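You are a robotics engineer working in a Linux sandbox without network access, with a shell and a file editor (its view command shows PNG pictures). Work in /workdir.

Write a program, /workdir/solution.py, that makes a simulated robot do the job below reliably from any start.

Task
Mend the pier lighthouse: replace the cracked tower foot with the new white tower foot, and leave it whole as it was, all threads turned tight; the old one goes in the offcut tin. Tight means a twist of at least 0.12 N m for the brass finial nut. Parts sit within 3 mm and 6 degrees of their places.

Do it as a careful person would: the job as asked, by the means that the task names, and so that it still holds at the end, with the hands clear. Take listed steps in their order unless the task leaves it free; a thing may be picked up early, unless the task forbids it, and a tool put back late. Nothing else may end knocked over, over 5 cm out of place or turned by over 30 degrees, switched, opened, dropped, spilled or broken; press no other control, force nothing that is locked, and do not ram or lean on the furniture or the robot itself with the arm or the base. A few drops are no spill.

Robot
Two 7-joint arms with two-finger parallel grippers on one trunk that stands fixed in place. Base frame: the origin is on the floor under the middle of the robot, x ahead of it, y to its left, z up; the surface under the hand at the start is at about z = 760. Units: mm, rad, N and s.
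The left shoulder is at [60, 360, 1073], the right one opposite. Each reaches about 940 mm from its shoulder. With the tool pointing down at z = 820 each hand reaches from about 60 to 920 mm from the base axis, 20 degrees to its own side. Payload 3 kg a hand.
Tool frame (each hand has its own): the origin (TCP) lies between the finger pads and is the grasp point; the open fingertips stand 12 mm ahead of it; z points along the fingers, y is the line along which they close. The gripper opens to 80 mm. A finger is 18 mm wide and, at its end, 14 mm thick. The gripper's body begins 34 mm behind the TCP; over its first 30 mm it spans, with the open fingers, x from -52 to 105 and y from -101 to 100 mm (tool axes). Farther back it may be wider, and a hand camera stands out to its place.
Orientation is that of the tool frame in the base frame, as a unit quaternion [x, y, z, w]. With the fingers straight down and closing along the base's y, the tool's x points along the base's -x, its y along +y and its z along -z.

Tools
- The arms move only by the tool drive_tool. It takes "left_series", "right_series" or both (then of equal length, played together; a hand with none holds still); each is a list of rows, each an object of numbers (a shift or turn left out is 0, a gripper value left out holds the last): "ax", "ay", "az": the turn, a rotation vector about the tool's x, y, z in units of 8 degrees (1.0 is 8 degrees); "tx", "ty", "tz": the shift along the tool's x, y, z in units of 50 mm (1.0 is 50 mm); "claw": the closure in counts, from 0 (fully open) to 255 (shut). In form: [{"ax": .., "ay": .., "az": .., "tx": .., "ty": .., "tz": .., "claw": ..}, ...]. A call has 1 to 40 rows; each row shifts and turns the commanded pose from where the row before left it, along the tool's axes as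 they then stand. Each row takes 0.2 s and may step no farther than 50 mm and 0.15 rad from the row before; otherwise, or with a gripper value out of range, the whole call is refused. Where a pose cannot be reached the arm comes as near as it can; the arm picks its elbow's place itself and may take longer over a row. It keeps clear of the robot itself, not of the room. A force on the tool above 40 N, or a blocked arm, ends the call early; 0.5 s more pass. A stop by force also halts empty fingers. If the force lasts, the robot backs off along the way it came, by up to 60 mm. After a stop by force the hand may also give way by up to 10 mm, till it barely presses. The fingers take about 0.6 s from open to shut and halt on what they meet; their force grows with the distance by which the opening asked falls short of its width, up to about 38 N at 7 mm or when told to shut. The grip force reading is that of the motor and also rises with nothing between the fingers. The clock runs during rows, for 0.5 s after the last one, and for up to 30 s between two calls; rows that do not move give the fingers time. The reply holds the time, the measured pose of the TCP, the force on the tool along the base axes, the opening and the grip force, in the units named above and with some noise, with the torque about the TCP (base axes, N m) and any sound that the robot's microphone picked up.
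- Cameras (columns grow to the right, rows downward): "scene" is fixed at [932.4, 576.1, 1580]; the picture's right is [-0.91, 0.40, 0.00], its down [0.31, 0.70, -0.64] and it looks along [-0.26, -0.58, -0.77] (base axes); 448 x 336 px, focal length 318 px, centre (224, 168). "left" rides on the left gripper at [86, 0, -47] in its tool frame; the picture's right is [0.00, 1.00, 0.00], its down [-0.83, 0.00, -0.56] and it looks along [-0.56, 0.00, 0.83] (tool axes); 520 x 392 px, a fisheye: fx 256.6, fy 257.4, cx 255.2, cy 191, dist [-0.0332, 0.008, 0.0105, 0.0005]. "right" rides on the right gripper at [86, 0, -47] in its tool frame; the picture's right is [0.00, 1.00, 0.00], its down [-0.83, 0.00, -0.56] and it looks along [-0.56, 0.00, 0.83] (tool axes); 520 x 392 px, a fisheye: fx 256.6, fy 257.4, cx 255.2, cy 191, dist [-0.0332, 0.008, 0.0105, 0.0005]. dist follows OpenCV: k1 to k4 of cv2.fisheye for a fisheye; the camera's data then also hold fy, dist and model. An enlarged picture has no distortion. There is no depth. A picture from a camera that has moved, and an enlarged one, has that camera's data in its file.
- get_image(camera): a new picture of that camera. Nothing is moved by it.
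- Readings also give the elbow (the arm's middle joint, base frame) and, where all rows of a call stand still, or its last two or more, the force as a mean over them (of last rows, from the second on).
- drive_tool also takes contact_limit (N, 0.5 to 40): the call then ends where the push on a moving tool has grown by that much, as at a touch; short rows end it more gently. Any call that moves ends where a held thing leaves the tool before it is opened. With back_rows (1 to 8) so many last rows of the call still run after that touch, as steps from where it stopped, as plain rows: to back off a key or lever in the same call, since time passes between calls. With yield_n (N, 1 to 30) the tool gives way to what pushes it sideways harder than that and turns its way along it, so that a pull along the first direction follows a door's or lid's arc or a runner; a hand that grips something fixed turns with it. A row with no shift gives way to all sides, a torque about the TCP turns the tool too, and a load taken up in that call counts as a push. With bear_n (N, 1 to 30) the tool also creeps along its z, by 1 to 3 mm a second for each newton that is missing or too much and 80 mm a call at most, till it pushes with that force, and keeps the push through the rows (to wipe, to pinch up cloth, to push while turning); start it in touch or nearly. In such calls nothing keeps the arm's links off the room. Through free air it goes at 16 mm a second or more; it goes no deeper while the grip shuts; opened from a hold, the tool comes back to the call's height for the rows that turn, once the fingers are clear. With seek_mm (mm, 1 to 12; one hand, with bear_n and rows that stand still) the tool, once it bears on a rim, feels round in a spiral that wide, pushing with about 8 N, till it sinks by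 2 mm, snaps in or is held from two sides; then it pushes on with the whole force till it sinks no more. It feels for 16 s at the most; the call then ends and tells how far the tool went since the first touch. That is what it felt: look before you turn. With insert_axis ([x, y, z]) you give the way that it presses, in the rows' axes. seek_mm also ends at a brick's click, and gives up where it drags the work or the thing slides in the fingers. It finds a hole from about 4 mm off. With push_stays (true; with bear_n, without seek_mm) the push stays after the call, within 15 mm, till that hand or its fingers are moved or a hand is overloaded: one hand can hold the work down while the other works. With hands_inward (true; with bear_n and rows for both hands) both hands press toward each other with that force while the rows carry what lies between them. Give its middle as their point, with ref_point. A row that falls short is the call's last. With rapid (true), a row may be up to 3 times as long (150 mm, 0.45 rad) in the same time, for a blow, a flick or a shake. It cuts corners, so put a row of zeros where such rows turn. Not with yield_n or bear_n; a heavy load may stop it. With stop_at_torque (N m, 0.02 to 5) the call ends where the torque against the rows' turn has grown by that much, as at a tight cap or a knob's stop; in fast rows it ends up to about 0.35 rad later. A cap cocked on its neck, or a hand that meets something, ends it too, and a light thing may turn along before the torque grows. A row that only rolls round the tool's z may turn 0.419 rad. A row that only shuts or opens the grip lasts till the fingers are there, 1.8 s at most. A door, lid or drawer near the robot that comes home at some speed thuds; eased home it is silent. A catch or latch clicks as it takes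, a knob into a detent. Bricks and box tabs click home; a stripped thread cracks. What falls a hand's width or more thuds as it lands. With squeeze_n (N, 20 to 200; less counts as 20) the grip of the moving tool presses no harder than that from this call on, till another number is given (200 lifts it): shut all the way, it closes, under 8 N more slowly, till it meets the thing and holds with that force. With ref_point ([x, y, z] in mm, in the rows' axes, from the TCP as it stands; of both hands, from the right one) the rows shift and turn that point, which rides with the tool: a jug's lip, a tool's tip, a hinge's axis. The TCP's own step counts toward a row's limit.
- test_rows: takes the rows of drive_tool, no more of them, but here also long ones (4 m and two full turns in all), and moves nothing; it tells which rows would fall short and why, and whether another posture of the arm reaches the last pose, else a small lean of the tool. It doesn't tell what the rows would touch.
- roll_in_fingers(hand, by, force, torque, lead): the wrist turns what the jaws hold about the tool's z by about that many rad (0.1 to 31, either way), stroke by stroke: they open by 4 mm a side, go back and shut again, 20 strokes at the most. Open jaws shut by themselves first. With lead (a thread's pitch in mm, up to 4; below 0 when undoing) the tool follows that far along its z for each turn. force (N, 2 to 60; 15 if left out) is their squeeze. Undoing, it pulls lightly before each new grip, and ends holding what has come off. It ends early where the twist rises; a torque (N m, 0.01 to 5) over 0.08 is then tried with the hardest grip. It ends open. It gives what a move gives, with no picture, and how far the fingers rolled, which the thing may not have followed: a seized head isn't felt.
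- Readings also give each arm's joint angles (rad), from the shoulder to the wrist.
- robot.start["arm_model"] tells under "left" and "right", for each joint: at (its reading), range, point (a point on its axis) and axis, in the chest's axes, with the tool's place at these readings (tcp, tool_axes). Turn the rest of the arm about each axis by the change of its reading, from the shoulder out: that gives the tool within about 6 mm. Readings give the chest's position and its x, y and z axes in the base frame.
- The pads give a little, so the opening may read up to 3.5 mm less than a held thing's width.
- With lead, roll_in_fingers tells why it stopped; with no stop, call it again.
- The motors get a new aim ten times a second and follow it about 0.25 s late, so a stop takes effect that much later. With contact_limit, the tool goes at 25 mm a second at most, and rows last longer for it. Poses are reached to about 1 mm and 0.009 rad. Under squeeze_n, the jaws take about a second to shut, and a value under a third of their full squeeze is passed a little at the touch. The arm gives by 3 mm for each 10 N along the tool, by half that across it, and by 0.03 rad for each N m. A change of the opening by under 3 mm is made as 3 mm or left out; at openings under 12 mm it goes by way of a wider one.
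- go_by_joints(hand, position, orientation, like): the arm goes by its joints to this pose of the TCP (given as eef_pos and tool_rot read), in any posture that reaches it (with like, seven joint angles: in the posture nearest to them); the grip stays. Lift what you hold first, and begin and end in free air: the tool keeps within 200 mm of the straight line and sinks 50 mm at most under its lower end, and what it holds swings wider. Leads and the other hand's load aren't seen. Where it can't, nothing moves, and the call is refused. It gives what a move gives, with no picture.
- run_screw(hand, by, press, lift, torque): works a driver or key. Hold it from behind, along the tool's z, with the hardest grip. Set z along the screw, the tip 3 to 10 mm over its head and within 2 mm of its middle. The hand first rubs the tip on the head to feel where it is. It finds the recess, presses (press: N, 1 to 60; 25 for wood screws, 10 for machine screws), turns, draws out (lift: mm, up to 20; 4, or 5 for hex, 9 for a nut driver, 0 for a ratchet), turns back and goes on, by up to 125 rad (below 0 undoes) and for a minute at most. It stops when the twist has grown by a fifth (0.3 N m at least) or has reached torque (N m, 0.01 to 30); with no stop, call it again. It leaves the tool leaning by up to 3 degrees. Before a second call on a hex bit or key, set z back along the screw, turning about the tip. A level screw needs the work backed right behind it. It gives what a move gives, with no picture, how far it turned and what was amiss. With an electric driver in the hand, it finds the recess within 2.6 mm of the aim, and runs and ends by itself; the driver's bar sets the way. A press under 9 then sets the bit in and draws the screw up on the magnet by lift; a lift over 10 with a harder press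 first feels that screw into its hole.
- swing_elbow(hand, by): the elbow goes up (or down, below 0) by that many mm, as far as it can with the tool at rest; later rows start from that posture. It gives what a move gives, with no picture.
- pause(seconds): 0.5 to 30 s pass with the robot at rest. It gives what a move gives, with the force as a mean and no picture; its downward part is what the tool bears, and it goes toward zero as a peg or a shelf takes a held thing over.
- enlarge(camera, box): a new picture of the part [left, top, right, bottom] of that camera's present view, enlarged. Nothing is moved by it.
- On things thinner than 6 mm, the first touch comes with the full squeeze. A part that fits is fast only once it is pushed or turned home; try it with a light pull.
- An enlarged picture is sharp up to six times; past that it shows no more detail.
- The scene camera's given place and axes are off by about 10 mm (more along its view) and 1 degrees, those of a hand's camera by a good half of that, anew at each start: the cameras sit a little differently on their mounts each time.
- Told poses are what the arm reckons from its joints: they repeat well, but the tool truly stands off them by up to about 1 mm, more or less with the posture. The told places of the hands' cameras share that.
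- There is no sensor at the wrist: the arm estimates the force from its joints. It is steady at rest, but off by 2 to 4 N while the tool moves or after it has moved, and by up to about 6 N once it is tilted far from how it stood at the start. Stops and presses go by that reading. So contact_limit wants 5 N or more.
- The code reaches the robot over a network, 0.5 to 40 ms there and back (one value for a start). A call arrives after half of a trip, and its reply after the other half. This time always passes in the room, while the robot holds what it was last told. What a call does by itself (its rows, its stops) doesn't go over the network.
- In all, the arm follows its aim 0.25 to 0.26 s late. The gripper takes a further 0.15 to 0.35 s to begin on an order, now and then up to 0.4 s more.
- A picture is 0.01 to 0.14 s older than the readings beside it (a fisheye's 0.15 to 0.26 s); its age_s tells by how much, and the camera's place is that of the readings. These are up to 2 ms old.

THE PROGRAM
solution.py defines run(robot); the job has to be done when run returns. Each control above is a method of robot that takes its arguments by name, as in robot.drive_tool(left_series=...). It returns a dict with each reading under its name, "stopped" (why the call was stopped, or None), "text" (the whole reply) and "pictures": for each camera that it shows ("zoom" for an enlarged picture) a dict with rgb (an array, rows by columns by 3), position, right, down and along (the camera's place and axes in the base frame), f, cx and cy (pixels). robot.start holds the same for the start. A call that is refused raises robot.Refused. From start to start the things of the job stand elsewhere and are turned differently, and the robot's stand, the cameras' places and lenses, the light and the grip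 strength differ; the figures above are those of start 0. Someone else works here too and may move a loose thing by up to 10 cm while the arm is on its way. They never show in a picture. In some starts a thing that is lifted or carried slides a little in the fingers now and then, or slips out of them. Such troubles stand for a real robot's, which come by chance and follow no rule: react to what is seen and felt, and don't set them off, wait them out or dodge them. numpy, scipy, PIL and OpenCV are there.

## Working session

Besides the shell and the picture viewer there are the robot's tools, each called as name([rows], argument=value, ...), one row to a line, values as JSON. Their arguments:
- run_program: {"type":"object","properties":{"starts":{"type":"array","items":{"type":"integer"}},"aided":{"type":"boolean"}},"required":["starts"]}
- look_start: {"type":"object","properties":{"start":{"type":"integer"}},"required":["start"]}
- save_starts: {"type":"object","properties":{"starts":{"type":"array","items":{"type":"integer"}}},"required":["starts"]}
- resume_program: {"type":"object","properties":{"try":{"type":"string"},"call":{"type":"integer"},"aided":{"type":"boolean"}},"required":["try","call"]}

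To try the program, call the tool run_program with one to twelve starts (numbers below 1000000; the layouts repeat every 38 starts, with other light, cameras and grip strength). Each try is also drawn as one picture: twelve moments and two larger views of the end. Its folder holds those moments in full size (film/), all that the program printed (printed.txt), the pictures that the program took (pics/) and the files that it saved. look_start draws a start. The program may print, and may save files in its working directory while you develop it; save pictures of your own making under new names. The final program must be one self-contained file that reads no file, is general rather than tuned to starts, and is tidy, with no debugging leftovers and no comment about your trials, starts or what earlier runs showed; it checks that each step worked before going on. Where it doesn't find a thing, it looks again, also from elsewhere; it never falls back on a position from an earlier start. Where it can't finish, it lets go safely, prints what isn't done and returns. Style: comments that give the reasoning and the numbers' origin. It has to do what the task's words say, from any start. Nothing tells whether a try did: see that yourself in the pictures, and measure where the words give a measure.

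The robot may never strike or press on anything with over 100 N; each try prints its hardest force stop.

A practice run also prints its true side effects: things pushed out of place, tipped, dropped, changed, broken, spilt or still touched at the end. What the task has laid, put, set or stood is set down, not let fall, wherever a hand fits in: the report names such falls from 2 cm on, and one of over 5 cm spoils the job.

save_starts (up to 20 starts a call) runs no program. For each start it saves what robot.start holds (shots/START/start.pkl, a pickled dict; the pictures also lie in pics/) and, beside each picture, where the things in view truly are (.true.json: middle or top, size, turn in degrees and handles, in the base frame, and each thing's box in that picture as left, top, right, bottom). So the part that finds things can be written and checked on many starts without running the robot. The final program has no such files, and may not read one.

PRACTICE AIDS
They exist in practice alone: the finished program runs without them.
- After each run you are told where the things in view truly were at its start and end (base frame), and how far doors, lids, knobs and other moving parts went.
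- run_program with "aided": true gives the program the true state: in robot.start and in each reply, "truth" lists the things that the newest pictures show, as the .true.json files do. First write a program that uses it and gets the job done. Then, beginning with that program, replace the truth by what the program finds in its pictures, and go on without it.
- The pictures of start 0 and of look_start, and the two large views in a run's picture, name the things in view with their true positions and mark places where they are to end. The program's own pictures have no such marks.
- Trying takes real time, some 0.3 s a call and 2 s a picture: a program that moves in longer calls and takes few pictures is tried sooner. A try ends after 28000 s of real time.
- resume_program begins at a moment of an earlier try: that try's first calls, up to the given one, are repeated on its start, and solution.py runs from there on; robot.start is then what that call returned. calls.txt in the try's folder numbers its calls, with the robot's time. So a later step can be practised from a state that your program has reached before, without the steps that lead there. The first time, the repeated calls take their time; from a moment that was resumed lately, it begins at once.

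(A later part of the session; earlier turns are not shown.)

```bash
cd /workdir && wc -l src/* && cat src/f_job.py
```

```text
   86 src/a_base.py
  159 src/b2_fit.py
   80 src/b3_shapes.py
   73 src/b4_find.py
  145 src/b_vision.py
  212 src/c_arm.py
   77 src/d_plan.py
  160 src/e_survey.py
  313 src/f_job.py
 1305 total
# ----------------------------------------------------------------------------- the job

PITCH = 0.8             # of the rod's M5 thread
THREAD = 4.4            # how far over its seat the nut leaves the thread, as pictures show it
STROKE = 5.1            # the last joint's range, less a margin
PRESS = 7 * GIVE        # 7 N on the nut keep the loose pier from turning along, and start the thread
NUT_OPEN = 38           # the fingers swing back round the nut with 9 mm to spare


class Job:
    """The steps of the repair. Each starts from what the bench knows, so it can be tried again."""

    def __init__(self, robot):
        self.robot, self.bench = robot, Bench()
        self.arms = [Arm(robot, "right"), Arm(robot, "left")]
        self.eyes = Eyes(self.arms, self.bench)
        self.arm = self.arms[0]     # the one that works on the tower
        self.rod_yaw = 0.0          # and the side from which it does
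        self.wound = 0.0            # how far the nut has been turned onto the thread
        pictures = robot.start["pictures"]
        self.first_views = [View(pictures["scene"])] + [View(pictures[arm.name], arm) for arm in self.arms]

    def steps(self):
        """What there is to do: (in words, the step, the part that it needs)."""
        return ([("find the things", self.survey, None)]
                + [("take off the " + part.name, self.take_off, part) for part in UPPER_PARTS[::-1]]
                + [("put the cracked foot in the tin", self.discard, OLD_FOOT)]
                + [("put on the " + part.name, self.put_on, part) for part in [NEW_FOOT, *UPPER_PARTS]]
                + [("take the hands away", self.withdraw, None)])

    def attempt(self, step, part):
        for _ in range(10):
            try:
                if part not in [None, *self.bench.stack, *self.bench.places, *(arm.held for arm in self.arms)]:
                    last_seen = self.eyes.active.pos
                    self.eyes.find_tower()      # a falling part may have pushed the pier
                    self.eyes.find_part(part, last_seen)
                return step(part) if part else step()
            except Setback as setback:
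                print("Trying again: %s." % setback)
        raise Trouble("the step kept going wrong")

    def survey(self):
        self.eyes.survey(self.first_views)
        self.arm = self.eyes.arm_for(self.bench.pier, self.eyes.active)

    # Carrying parts

    def approach(self, arm, part, options, above, aside=0.0):
        """Choose among the options and go to so far above it; returns its TCP and orientation."""
        self.eyes.use(arm)
        while True:
            pos, rot = self.bench.stance(arm, part, options)
            try:
                arm.travel(pos + above * UP + aside * towards(yaw_of(rot)), rot, pos)
                return pos, rot
            except Blocked:
                options = [option for option in options
                           if norm(option[1] - pos) > 60 or norm(rotation_vector(option[2] @ rot.T)) > 0.4]

    def take(self, arm, part):
        """Get a part upright into this hand. What only the other hand reaches comes by way of the table."""
        other = self.arms[1 - self.arms.index(arm)]
        if arm.held:
            return
        if other.held or self.eyes.arm_for(self.bench.places.get(part, self.bench.pier), arm) is other:
            self.take(other, part)
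            self.park(other, self.arms)
        if part in self.bench.stack:
            self.lift_off(part)
        else:
            self.pick(arm, part)

    def pick(self, arm, part):
        bench, pose = self.bench, self.bench.places[part]
        if abs(pose[4]) > 0.4:
            self.stand_up(arm, part)
        # Gripped as it was taken off, it goes back turned as it was.
        liked = self.rod_yaw + bench.headings.get(part, bench.pier[3]) - bench.pier[3]
        self.grasp(arm, part, turns(at(pose, TABLE + part.grip), liked, part.lean))

    def grasp(self, arm, part, options):
        arm.open(70)
        pos, rot = self.approach(arm, part, options, 45)
        expected = self.bench.places.pop(part)
        pose = self.eyes.watch_part(arm, part, expected)
        pos = at(pos + waist(part, pose) - waist(part, expected), pos[2])
        arm.open(part.width + 14)
        arm.move(pos + 30 * UP, rot)
        if arm.feel_down(pos, rot, 5) > 4:
            raise Setback("something is in the way of the fingers at the %s" % part.name)
        arm.grip(part, self.bench.headings[part])

    def stand_up(self, arm, part):
        """Tip a fallen part toward upright by as much as the hand can swing over the table: from its
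        camera nearly touching to its back nearly touching. Set down within 45 degrees, it rights itself."""
        pose, forward, back = self.bench.places[part], np.radians(48), np.radians(-24)
        middle = waist(part, pose)
        pos, step = at(middle, max(middle[2], TABLE + 15)), YAWS[1] if pose[4] > 2.8 else TURN
        self.grasp(arm, part, turns(pos, pose[3], forward, step) + turns(pos, pose[3] + np.pi, back, step))
        self.park(arm, [arm], back if arm.rot[2, 0] > 0 else forward)
        del self.bench.places[part]
        raise Setback("the %s had to be stood up" % part.name)

    def park(self, arm, arms, lean=None):
        """Stand the held part on free table, in reach of these arms."""
        part, options = arm.held, []
        for cost, spot in self.bench.free_spots(arms, self.bench.pier):
            options += turns(at(spot, TABLE + part.grip), yaw_of(arm.rot), lean or part.lean, cost=cost)
        self.set_down(arm, *self.approach(arm, part, options, 25))

    def set_down(self, arm, pos, rot):
        """Let go only once the table bears the part, then see that it stands."""
        part = arm.held
        if not 1.5 < arm.feel_down(at(pos, TABLE + 8), rot) < part.grip + 12:
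            raise Setback("the %s didn't come down on the table" % part.name)
        arm.release(10)
        arm.rise(pos[2] + 45)
        self.bench.headings[part] = arm.twist + yaw_of(rot)
        self.bench.places[part] = self.eyes.watch_part(arm, part, standing(pos))

    # Taking the tower apart

    def lift_off(self, part):
        arm, bench = self.arm, self.bench
        height = TABLE + part.seat + part.grip
        arm.open(70)
        _, rot = self.approach(arm, part, turns(at(bench.pier, height), self.rod_yaw, part.lean), TABLE + 180 - height)
        self.eyes.watch_tower(arm)
        arm.open(part.width + 16)
        arm.move(at(bench.pier, TABLE + 175), rot)
        if arm.feel_down(at(bench.pier, height), rot, 5) > 4:
            raise Setback("something is in the way of the fingers at the %s" % part.name)
        if part is NUT:
            self.unscrew()
        else:
            self.rod_yaw = yaw_of(rot)
        bench.stack.remove(part)
        arm.grip(part, bench.pier[3])
        arm.move(at(arm.pos, TABLE + TIP + part.grip + 15), step=15.0)

    def take_off(self, part):
        self.take(self.arm, part)
        self.park(self.arm, [self.arm])

    def discard(self, part):
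        arm, bench = self.eyes.arm_for(self.bench.tin, self.arm), self.bench
        self.take(arm, part)
        _, rot = self.approach(arm, part, turns(at(bench.tin, TABLE + part.grip), bench.tin[3] + np.pi / 2, part.lean),
                               130, ASIDE)
        pose, score = fit(arm.look_at(cage(bench.tin, 95, 0, 28)), TIN, bench.tin, (6, 6, 0, 0.1, 0))
        if score < SURELY_THERE:
            self.eyes.find_tin()
            raise Setback("the tin wasn't where it had been")
        bench.tin = pose
        arm.move(at(pose, TABLE + part.grip + 50), rot)
        self.set_down(arm, at(pose, TABLE + part.grip), rot)

    # Building it up again

    def put_on(self, part):
        arm, bench = self.arm, self.bench
        if not (part is NUT and part in bench.stack and self.wound):
            self.take(arm, part)
            self.thread(part)
            self.wound = 0.0
        if part is NUT:
            return self.tighten()
        arm.rise(TABLE + 175)
        height = self.eyes.height_on_rod(self.eyes.watch_tower(arm), part)
        if height is None or height > 3:
            bench.stack.remove(part)
            raise Setback("the %s isn't on its seat" % part.name)

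    def thread(self, part):
        """Lead the held part over the rod and down onto its seat; the nut onto the top of the thread."""
        arm, bench = self.arm, self.bench
        liked = bench.pier[3] - arm.twist
        options = turns(at(bench.pier, TABLE + part.seat + part.grip), liked, part.lean, part.repeat)
        self.approach(arm, part, options, TIP + 12 - part.seat, 0 if part is NUT else ASIDE)
        # The bore clears the rod by 0.5 mm. One picture of both the part and the rod's tip
        # gives their distance to 0.3 mm, since the camera's errors are the same for both.
        view = self.eyes.watch_tower(arm, cage(arm.pos, part.radius + 5, TIP, TIP + 12 + part.height))
        tip = at(search(view, ROD_TIP, bench.pier, (1.5, 1.5, 0, 0, 0), 0.3), TABLE + TIP)
        pose, score = held_pose(view, part)
        if score < THERE or abs(pose[4]) > 0.11:
            self.regrip("the %s has slid in the fingers" % part.name)
        # The rod has room between palm and camera for a few degrees more or less of lean.
        heading = true_heading(view, part, pose, arm.twist + yaw_of(arm.rot))
        rot = facing(yaw_of(arm.rot) + np.clip(wrap(bench.pier[3] - heading, part.repeat), -0.1, 0.1),
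                     part.lean and part.lean - np.clip(pose[4], -0.06, 0.04))
        entry, grip = tip - (placed(np.outer((0, part.grip), UP), pose) - arm.pos) @ arm.rot @ rot.T
        for nudge in ((0, 0, 0), (1.2, 0, 0), (-1.2, 0, 0), (0, 1.2, 0), (0, -1.2, 0)):
            for height in (9, 4):       # the second move takes up what the first fell short
                arm.move(entry + nudge + height * UP, rot)
            if arm.feel_down(entry + nudge - 8 * UP, rot) < 6:
                break
        else:
            self.regrip("the %s didn't go onto the rod" % part.name)
        seat = at(grip + nudge, entry[2] - TIP + part.seat)
        if part is NUT:
            down = (self.eyes.height_on_rod(self.eyes.watch_tower(arm), NUT) or np.inf) < THREAD + 3
        else:
            down = abs(arm.feel_down(seat - 5 * UP, rot, 5) - 5) < 3
        if not down:
            self.regrip("the %s stuck on the rod" % part.name)
        arm.release()
        bench.stack.append(part)

    def regrip(self, why):
        self.park(self.arm, [self.arm])
        self.eyes.find_tower()
        raise Setback(why)

    # The nut

    def grip_nut(self, roll):
        """Swing the open fingers back to this roll and take the nut anew; returns its height over its seat."""
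        arm, bench = self.arm, self.bench
        arm.open(NUT_OPEN)
        if norm(arm.pos - at(bench.pier, TABLE + 152)) > 12:
            arm.travel(at(bench.pier, TABLE + 155), facing(yaw_of(arm.rot)))
        arm.drive(arm.roll(roll - arm.rolled))
        height = self.eyes.height_on_rod(self.eyes.watch_tower(arm), NUT)
        if height is not None:
            arm.move(at(bench.pier, TABLE + NUT.seat + NUT.grip + np.clip(height, 0, 5)), facing(yaw_of(arm.rot)))
            arm.shut()
        if abs(arm.gap - NUT.width) > 3:
            bench.stack.remove(NUT)
            raise Setback("the nut isn't on the rod")
        return height

    def turn_nut(self, angle, press=PRESS):
        arm = self.arm
        arm.drive(arm.roll(0, press) + arm.roll(angle, PITCH * angle / TURN) + arm.roll(0, -press))

    def loosen(self):
        """Break the nut loose by a small turn, pressing harder if the pier turns along."""
        for press in (PRESS, 2 * PRESS, 3 * PRESS):
            self.grip_nut(STROKE / 2)
            heading = self.bench.pier[3]
            self.turn_nut(-0.2, press)
            self.eyes.watch_tower(self.arm)
            if self.bench.pier[3] - heading < 0.1:
                return
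        raise Trouble("the nut is seized")

    def unscrew(self):
        """Undo the nut till it has stopped rising, then try by a small lift that the pier stays behind."""
        arm, bench, strokes_at_top = self.arm, self.bench, 0
        self.loosen()
        for _ in range(12):
            strokes_at_top += self.grip_nut(STROKE / 2) > THREAD - 0.7
            self.turn_nut(-STROKE)
            if strokes_at_top == 4:
                break
        arm.move(arm.pos + 7 * UP)
        view = arm.look_at(cage(bench.pier, 26, 0, 167))
        if fit(view, tower_shape(bench.stack), bench.pier, (3, 3, 7.5, 0.1, 0))[0][2] > TABLE + 3.5:
            arm.move(arm.pos - 7 * UP)
            arm.release()
            raise Setback("the nut was still on its thread")

    def tighten(self):
        """Run the nut down, then go on in small steps till the pier turns along. Pressed down with 7 N
        on corners 70 mm out it takes a twist of 0.25 N m or more for that, twice what is asked."""
        arm, bench = self.arm, self.bench
        while (self.wound + STROKE) * PITCH / TURN < THREAD + 0.2:
            self.grip_nut(-STROKE / 2)
            self.turn_nut(STROKE)
            self.wound += STROKE
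        for _ in range(4):
            height, heading = self.grip_nut(-STROKE / 2), bench.pier[3]
            arm.drive(arm.roll(0, PRESS))
            while arm.rolled < STROKE / 2 and heading - bench.pier[3] < 0.06:
                if not arm.drive(arm.roll(0.22, PITCH * 0.22 / TURN)):
                    break
                self.eyes.watch_tower(arm)
            if heading - bench.pier[3] >= 0.06:
                break
        arm.open(NUT_OPEN)
        if min(height, self.eyes.height_on_rod(self.eyes.watch_tower(arm), NUT) or height) > THREAD / 2:
            self.wound = 0.0
            raise Setback("the nut didn't run down to the roof")

    def withdraw(self):
        for arm in self.arms:
            arm.rest()

    def give_up(self):
        """Set down what is held and lift the hands clear, as far as that can be done."""
        for arm in self.arms:
            with suppress(Trouble, self.robot.Refused):
                if arm.held:
                    self.park(arm, [arm])
            with suppress(Trouble, self.robot.Refused):
                if arm.held:
                    arm.feel_down(at(arm.pos, TABLE), arm.rot, 5)
                arm.release()
                arm.rise(CLEAR)


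def run(robot):
    job = Job(robot)
    steps = job.steps()
    for done, (_, step, part) in enumerate(steps):
        try:
            job.attempt(step, part)
        except (Trouble, robot.Refused) as trouble:
            job.give_up()
            print("Stopped: %s. Not done: %s." % (trouble, ", ".join(words for words, _, _ in steps[done:])))
            return
    print("The lighthouse is mended and the cracked foot is in the tin.")
```

```bash
cd /workdir && cat src/a_base.py src/c_arm.py && cat dev/x2.py dev/build.sh dev/spy.py dev/ed.py
```

```text
"""Mend the pier lighthouse.

The lighthouse is a stack of turned parts on a rod, held by a finial nut. One hand
unscrews the nut, stands the parts on free table, puts the cracked foot in the tin,
threads the new foot and the parts back on and turns the nut tight. Every place comes
from fitting the things' outlines to pictures from the hand's camera.
Lengths are in mm, angles in rad.
"""
from contextlib import suppress
from dataclasses import dataclass

import cv2
import numpy as np
from scipy.ndimage import grey_closing, map_coordinates
from scipy.spatial.transform import Rotation

TABLE = 760.0
UP = np.array([0.0, 0.0, 1.0])
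TURN = 2 * np.pi
YAWS = np.arange(24) * TURN / 24
CLEAR = TABLE + 210      # a TCP this high carries any part over the finial (156 tall)
LEAN = np.radians(43)    # so leant, the rod passes between the palm and the camera
ASIDE = 33               # so far toward the camera, a held part doesn't hide what it is to go onto
CAMERA = np.array([86.0, 0.0, -47.0])   # in the tool frame, as given
GIVE = 0.3               # mm that the arm yields for each newton along the tool
STILL = [{"tx": 0.0}]


class Trouble(Exception):
    """The job can't be finished."""


class Setback(Trouble):
    """A step didn't work out, and is worth another go."""


class Blocked(Setback):
    """An arm didn't get where it was sent."""


def rotation(vector):
    return cv2.Rodrigues(np.asarray(vector, float))[0]


def rotation_vector(matrix):
    return Rotation.from_matrix(matrix).as_rotvec()


def facing(yaw, lean=0.0):
    """Fingers down, with the hand's body leaning off toward the direction yaw."""
    return rotation(yaw * UP) @ rotation([0, lean, 0]) @ np.diag([-1.0, 1.0, -1.0])


def yaw_of(rot):
    return np.arctan2(-rot[0, 1], rot[1, 1])


def towards(yaw):
    return np.array([np.cos(yaw), np.sin(yaw), 0.0])


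def wrap(angle, period=TURN):
    return (angle + period / 2) % period - period / 2


def at(xy, z):
    return np.array([xy[0], xy[1], z], float)


def cage(xy, radius, low, high):
    """Points round an upright cylinder, its heights counted from the table."""
    return [at(xy, TABLE + height) + radius * towards(side * TURN / 8) for height in (low, high) for side in range(8)]


def norm(vectors):
    return np.linalg.norm(vectors, axis=-1)


def ramp(x, zero, one):
    return np.clip((x - zero) / (one - zero), 0, 1)


def blur(image, sigma):
    return cv2.GaussianBlur(np.asarray(image, np.float32), (0, 0), sigma)


# ---------------------------------------------------------------------------- the arms

def hand_balls(pos, rot, opening):
    """Balls (x, y, z, radius) that cover the fingers, the palm, the box on its back,
    the camera and the hand's neck; sizes as given and as the other hand's camera sees them."""
    balls = [(0, side * (opening / 2 + out), z, 10) for side in (-1, 1) for out, z in ((5, 4), (12, -20))]
    balls += [(x, y, z, 12) for x in (-12, 12) for y in range(-90, 91, 18) for z in (-45, -85)]
    balls += [(-44, y, z, 10) for y in (-8, 8) for z in (-53, -76)]
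    balls += [(95, 0, -66, 24), (0, 0, -135, 65), (0, 0, -190, 50), (0, 0, -240, 50)]
    balls = np.array(balls, float)
    return np.c_[pos + balls[:, :3] @ rot.T, balls[:, 3]]


class Arm:
    """One arm with its gripper and its camera."""

    def __init__(self, robot, name):
        self.robot, self.name = robot, name
        self.mount = np.zeros(6)    # how the camera truly sits, see View
        self.held, self.twist = None, 0.0   # the part in the fingers, and its heading less the hand's
        self.read(robot.start)
        model, chest = robot.start["arm_model"][name], np.array(robot.start["chest position"])
        self.home = np.array(model["at"])
        self.low, self.high = np.array(model["range"]).T
        self.pivots, self.axes = np.array(model["point"]) + chest, np.array(model["axis"])
        self.home_pos, self.home_rot = np.array(model["tcp"]) + chest, np.array(model["tool_axes"]).T
        self.shoulder = self.pivots[1]
        self.easy_yaw = yaw_of(self.rot) + self.rolled - np.arctan2(*(self.pos - self.shoulder)[1::-1])

    def read(self, reply):
        self.pos = np.array(reply[self.name + "_eef_pos"])
        self.rot = Rotation.from_quat(reply[self.name + "_tool_rot"]).as_matrix()
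        self.joints = np.array(reply[self.name + "_joint angles"])
        self.gap = reply[self.name + "_finger_gap"]

    def chain(self, joints):
        """The tool's pose and each joint's point and axis at these joint angles."""
        rot, shift, pivots, axes = np.eye(3), np.zeros(3), [], []
        for pivot, axis, angle in zip(self.pivots, self.axes, joints - self.home):
            pivots.append(rot @ pivot + shift)
            axes.append(rot @ axis)
            step = rotation(axis * angle)
            shift, rot = shift + rot @ (pivot - step @ pivot), rot @ step
        return rot @ self.home_pos + shift, rot @ self.home_rot, np.array(pivots), np.array(axes)

    def posture(self, pos, rot):
        """Joint angles for a pose, elbow up, and their room to the limits (< 0: out of reach)."""
        middle, half = (self.low + self.high) / 2, (self.high - self.low) / 2
        best = self.joints, -1.0
        for roll in (-1.7, 1.7):
            joints = np.r_[self.home[:6], middle[6] + roll]
            for count in range(50):
                here, turned, pivots, axes = self.chain(joints)
                miss = np.r_[(pos - here) / 300, cv2.Rodrigues(rot @ turned.T)[0].ravel()]
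                slope = np.vstack([np.cross(axes, here - pivots).T / 300, axes.T])
                inverse = slope.T @ np.linalg.inv(slope @ slope.T + 1e-3 * np.eye(6))
                wish = np.zeros(7)
                if count < 40:      # the last rounds only close the miss
                    wish = -0.5 * ((joints - middle) / half) ** 5
                    wish[:3] += np.cross(axes[:3], pivots[3] - pivots[:3])[:, 2] / 1000
                step = inverse @ (miss - slope @ wish) + wish
                joints = np.clip(joints + step / max(1, 2 * np.abs(step).max()), self.low, self.high)
            # The elbow (joint 4) is straight at 0.47, well before its own limit.
            room = min((half - np.abs(joints - middle)).min(), abs(joints[3] - 0.47) + 0.05)
            if norm(miss) < 0.004 and room > best[1]:
                best = joints, room
        return best

    def wrist_balls(self, joints):
        """Balls (x, y, z, radius) that cover the wrist and the forearm, which bulges to one side."""
        _, _, pivots, axes = self.chain(joints)
        wrist, side = pivots[5], -axes[5]
        back = axes[4] * np.sign(axes[4] @ (pivots[3] - wrist))
        return np.array([[*(wrist + aside * side + behind * back), 52]
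                         for aside, behind in ((0, 0), (40, 0), (80, 0), (70, 60), (55, 120), (0, 200))])

    def rows(self, poses, step=45.0, long_way=False, pace=0.14):
        """Rows from the present pose through the given ones, in straight lines."""
        rows, pos, rot = [], self.pos, self.rot
        for goal, goal_rot in poses:
            yaw = wrap(yaw_of(goal_rot) - yaw_of(rot))
            if long_way and abs(yaw) > 0.2:
                yaw -= TURN * np.sign(yaw)
            swing = rotation_vector(rotation(-yaw * UP) @ goal_rot @ rot.T)
            count = int(max(norm(goal - pos) / step, np.hypot(yaw, norm(swing)) / pace)) + 1
            stride, first = (goal - pos) / count, rot
            for share in np.arange(1, count + 1) / count:
                turned = rotation(share * yaw * UP) @ rotation(share * swing) @ first
                values = np.r_[rot.T @ stride / 50, np.degrees(rotation_vector(rot.T @ turned)) / 8]
                rows.append(dict(zip(("tx", "ty", "tz", "ax", "ay", "az"), values.tolist())))
                rot = turned
            pos = goal
        return rows

    def drive(self, rows, **options):
        """Play rows; False if they were cut short by a touch or by the arm's reach."""
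        for first in range(0, len(rows), 40):
            reply = self.robot.drive_tool(**{self.name + "_series": rows[first:first + 40]}, **options)
            self.read(reply)
            if self.held and (self.gap < self.held.width / 2 or "left the tool" in reply["text"]):
                part, self.held = self.held, None
                raise Setback("the %s slipped out of the fingers" % part.name)
            if reply["stopped"] or "out of reach" in reply["text"]:
                return False
        return True

    def move(self, pos, rot=None, step=45.0, long_way=False, **options):
        if not self.drive(self.rows([(pos, self.rot if rot is None else rot)], step, long_way), **options):
            raise Blocked("the %s arm was stopped on its way" % self.name)

    def rise(self, height):
        if self.pos[2] < height - 2:
            self.move(at(self.pos, height), step=20.0)

    def swing(self, pos, rot, then=()):
        """Go to a pose, turning whichever way round lets the arm also reach the places to come."""
        for long_way in (False, True):
            rows = self.rows([(place, rot) for place in (pos, *then)], 120.0, long_way, pace=0.3)
            if "every row is in reach" in self.robot.test_rows(**{self.name + "_series": rows})["text"]:
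                self.move(pos, rot, long_way=long_way)
                return True
        return False

    def unwind(self, pos, rot, like):
        """Change the posture by a joint move. It may sag by 50 mm, so it is made that much higher."""
        self.swing(at(self.pos, max(self.pos[2], CLEAR + 50)), self.rot)
        try:
            self.read(self.robot.go_by_joints(
                hand=self.name, position=at(pos, max(pos[2], CLEAR + 50)).tolist(),
                orientation=Rotation.from_matrix(rot).as_quat().tolist(), like=like.tolist()))
        except self.robot.Refused:
            return False
        return True

    def travel(self, pos, rot, work=None):
        """Go to a pose over the top of things, in a posture that also reaches the place of work."""
        self.rise(CLEAR)
        over, then = at(pos, max(CLEAR, pos[2])), [pos, pos if work is None else work]
        # Upright, at half the reach and with the last joint mid-range, the hand can turn every way.
        bearing = np.arctan2(*(pos + self.pos - 2 * self.shoulder)[1::-1])
        hub = at(self.shoulder + 520 * towards(bearing), CLEAR + 50), facing(bearing + self.easy_yaw)
        detours = (lambda: True,
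                   lambda: self.swing(*hub) or self.unwind(*hub, self.posture(*hub)[0]),
                   lambda: self.unwind(pos, rot, self.posture(then[1], rot)[0]),
                   lambda: self.unwind(hub[0], rot, self.posture(then[1], rot)[0]))
        if not any(detour() and self.swing(over, rot, then) for detour in detours):
            raise Blocked("the %s arm has no way to its place" % self.name)
        if pos[2] < CLEAR:      # down among the things it goes slowly, ready to stop
            self.move(pos, rot, contact_limit=18)

    def feel_down(self, pos, rot, step=2.0):
        """Sink to pos or onto what is in the way; returns by how much it stays above pos."""
        touch = np.inf
        # Joint friction shifts the force reading by up to 8 N, so a touch is more, and is felt twice.
        while not self.drive(self.rows([(pos, rot)], step), contact_limit=9) and touch - self.pos[2] > 1:
            touch = self.pos[2]
            self.move(self.pos + 2 * UP, rot)
        return self.pos[2] - pos[2]

    def open(self, width):
        self.drive([{"claw": int(255 * (1 - min(width, 80) / 80))}])

    def shut(self):
        self.drive([{"claw": 255}])

    def grip(self, part, heading):
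        """Shut the fingers on a part, and check by their opening that they have it."""
        self.shut()
        if abs(self.gap - part.width) > 3:
            self.open(part.width + 16)
            raise Setback("the fingers missed the %s" % part.name)
        self.held, self.twist = part, heading - yaw_of(self.rot)

    def release(self, margin=16):
        self.held = None
        self.open(self.gap + margin)

    def roll(self, angle, advance=0.0):
        """Rows that roll about the fingers' axis (clockwise from above) and advance along it."""
        count = int(abs(angle) / 0.41) + 1
        return [{"az": float(np.degrees(angle) / 8 / count), "tz": float(advance / 50 / count)}] * count

    @property
    def rolled(self):
        """How far the last joint stands clockwise from the middle of its range."""
        return (self.joints[6] - (self.low[6] + self.high[6]) / 2) * np.sign(self.axes[6] @ self.home_rot[:, 2])

    def rest(self):
        """Up and out to its own side, where the other arm has room."""
        place = at(self.shoulder * [1, 1.2, 1] + [340, 0, 0], TABLE + 340)
        if norm(self.pos - place) > 20:
            self.travel(place, facing(0))

    def look(self):
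        """A wide picture. It lags by a quarter second, so the arm first stands still."""
        self.drive(STILL)
        return View(self.robot.get_image(camera=self.name)["pictures"][self.name], self)

    def look_at(self, points):
        """An enlarged picture that takes in these points."""
        self.drive(STILL)
        lens = dict(self.robot.start["pictures"][self.name], position=self.pos + self.rot @ CAMERA)
        turned = self.rot @ Rotation.from_quat(self.robot.start[self.name + "_tool_rot"]).as_matrix().T
        for axis in ("right", "down", "along"):
            lens[axis] = turned @ lens[axis]
        pixels, size = View(lens, self).project(np.array(points)), np.array(lens["rgb"].shape[1::-1])
        half = np.clip(np.ptp(pixels, axis=0).max() / 2, 44, size[1] / 2 - 1)     # sharp up to six times
        middle = np.clip((pixels.min(0) + pixels.max(0)) / 2, half, size - half)
        box = [int(side) for side in np.r_[middle - half, middle + half]]
        return View(self.robot.enlarge(camera=self.name, box=box)["pictures"]["zoom"], self)



def exp(job):
    arm = job.arm
    def rel():
        job.eyes.watch_tower(arm); return 'rel %d pier %d' % (wrap(tru(NUT)[3] - tru('model pier')[3], 360), tru('model pier')[3])
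    def on_roof(n):
        job.grip_nut(0); arm.open(26); arm.move(at(arm.pos, 907 - n * GIVE), step=2); arm.shut()
    def undo():
        for k in range(4):
            job.eyes.watch_tower(arm); r = wrap(tru(NUT)[3] - tru('model pier')[3], 360)
            if r > 30: break
            on_roof(12); arm.drive(arm.roll(np.radians(r - 40)))
    job.grip_nut(0); print('grip', SPY.last['right_grasp_force'])
    for T in (0.03, 0.06, 0.08, 0.1, 0.12, 0.15, 0.12, 0.2):
        undo(); job.grip_nut(0)
        r = SPY.roll_in_fingers(hand='right', by=1.5, force=15, torque=T, lead=0.8); arm.read(r)
        print('T', T, rel(), r['fingers rolled'], str(r['stopped'])[:150])
    for name, n, steps, ang in (('free', 0, 6, 0.25), ('roof', 12, 10, 0.25), ('fast', 12, 2, 1.2), ('roof25', 25, 10, 0.25)):
        undo(); out = []
        on_roof(n) if n else job.grip_nut(0)
        for k in range(steps):
            arm.drive(arm.roll(ang)); out.append(rel().replace('rel ', '').replace(' pier ', '/') + ':%d' % SPY.last['right_ft_force'][2])
        print(name, *out, arm.pos[2], arm.gap)
    arm.open(38)
Eyes.find_tin = lambda *a: None
Eyes.find_part = lambda *a: None
_steps = Job.steps
Job.steps = lambda s: _steps(s)[:1] + [('x', lambda: exp(s), None)]
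#!/bin/bash
cd /workdir; cat src/a_base.py src/b_vision.py src/b2_fit.py src/b3_shapes.py src/b4_find.py src/c_arm.py src/d_plan.py src/e_survey.py src/f_job.py "$@" > solution.py; python3 -m py_compile solution.py && wc -l solution.py; python3 -m pyflakes solution.py 2>/dev/null | head


import pickle, time, traceback, sys, functools
np.set_printoptions(precision=2, suppress=True, linewidth=200)
NAMES = {OLD_FOOT: 'cracked tower foot', NEW_FOOT: 'white tower foot', TOWER_TOP: 'red tower top', GALLERY: 'black gallery', LANTERN: 'yellow lantern', ROOF: 'green roof', NUT: 'brass finial nut'}
HOOK = []
class Spy:
    def __init__(s, robot):
        s.r = robot; s.start = robot.start; s.Refused = robot.Refused; s.log = []; s.truth = {}; s.last = robot.start; s.note('start', {}, robot.start)
    def note(s, name, k, rep):
        if 'left_eef_pos' in rep: s.last = rep
        f = sys._getframe(); tag = []; part = ''
        while f:
            if isinstance(f.f_locals.get('self'), (Job, Eyes)):
                tag.append(f.f_code.co_name); part = getattr(f.f_locals.get('part'), 'name', part)
            f = f.f_back
        s.tag = '/'.join(tag[::-1][1:]) + ':' + part
        for t in rep.get('truth') or []:
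            n = t['name'] + ('' if 'centre' in t else '_top'); o = s.truth.get(n)
            if o and n in [*NAMES.values(), 'model pier', 'offcut tin']:
                c = np.array(t['centre'])
                if norm(c - o['centre']) > 6 and min(norm(c - s.last[h + '_eef_pos']) for h in ('left', 'right')) > 25: print('  ** JUMP', len(s.log), s.tag, n, o['centre'], c, t.get('tilt'))
            s.truth[n] = t
        s.log.append((s.tag, {a: b for a, b in rep.items() if a != 'truth'}, {a: b for a, b in s.last.items() if a not in ('pictures', 'text', 'truth', 'arm_model')}, dict(s.truth), name, {a: (len(b) if 'series' in a else b) for a, b in k.items()}))
        if rep.get('heard') or name == 'go_by_joints' or (rep.get('stopped') and k.get('contact_limit') != 9): print('  !', len(s.log) - 1, s.tag, name, rep.get('heard'), str(rep.get('stopped'))[:100])
        return rep
    def __getattr__(s, name):
        def f(**k):
            for h in HOOK: h(s, name, k)
            try: return s.note(name, k, getattr(s.r, name)(**k))
            except s.Refused as e: print('  ! refused', name, e, k.get('position')); raise
        return f
def say(*a): print('%3d %5.1f' % (len(SPY.log) - 1, SPY.last['time']), *a)
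def tru(n):
    t = SPY.truth.get(NAMES.get(n, n)); return np.array([*t['centre'][:2], t['foot_top_z'][0], t['yaw'], t['tilt']]) if t else np.zeros(5)
def deg(p): return p * [1, 1, 1, 57.3, 57.3]
def after(cls, name, show):
    old = getattr(cls, name)
    def new(*a, **k):
        r = old(*a, **k); show(r, *a, **k); return r
    setattr(cls, name, new)
FITS = []
_fit, _held = fit, held_pose
def fit(*a, **k):
    r = _fit(*a, **k); FITS.append((len(SPY.log) - 1, sys._getframe(1).f_code.co_name, SPY.tag, *r))
    if FITS[-1][1] in ('find_part', 'find_oblong', 'discard', 'unscrew') or (FITS[-1][1] != 'held_pose' and r[1] < 0.4): say('  fit', FITS[-1][1], deg(r[0]).round(), '%.2f' % r[1])
    return r
def held_pose(view, part):
    p, sc = r = _held(view, part); say('held', part.name, (placed(part.grip * UP, p)[0] - view.pos) @ facing(p[3]), 'tilt %.1f (%d) score %.2f' % (p[4] * 57.3, tru(part)[4], sc)); return r
after(Eyes, 'calibrate_on', lambda r, s, v, *a: say('calibrated', v.arm.name, v.arm.mount, deg(r)))
after(Eyes, 'survey', lambda r, s, *a: say('survey', deg(s.bench.pier) - tru('model pier'), deg(s.bench.tin) - tru('offcut tin')))
after(Eyes, 'find_part', lambda r, s, p, n: say('found', p.name, deg(s.bench.places[p]).round() if p in s.bench.places else 'on rod', tru(p)))
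after(Job, 'approach', lambda r, s, arm, p, *a: say('at', SPY.tag, r[0].round(), round(yaw_of(r[1]) * 57.3), 'j4 %.2f' % arm.joints[3]))
after(Job, 'grip_nut', lambda r, s, a: print('(%.1f %d)' % (r, tru(NUT)[2] - 896), end=' '))
after(Job, 'put_on', lambda r, s, p: say('ON', p.name, (tru(p) - tru('model pier') - [0, 0, p.seat, 0, 0]), 'mod %.0f' % wrap((tru(p) - tru('model pier'))[3], np.degrees(p.repeat)), 'pier', deg(s.bench.pier).round()))
_run = run
def run(robot):
    global SPY
    SPY = Spy(robot); t = time.process_time()
    try: _run(SPY)
    except Exception: print(traceback.format_exc()[-1200:])
    finally: say('cpu', time.process_time() - t); pickle.dump(SPY.log, open('log.pkl', 'wb')); pickle.dump(FITS, open('fits.pkl', 'wb')); print('\n' * 2000)
def edit(p,*pairs):
    p='/workdir/src/'+p+'.py'; s=open(p).read()
    for a,b in pairs:
        if isinstance(a,tuple):
            i=s.index(a[0]); j=s.index(a[1],i) if a[1] else len(s); s=s[:i]+b+s[j:]
        else:
            assert s.count(a)==1,(p,a,s.count(a)); s=s.replace(a,b)
    open(p,'w').write(s)
```

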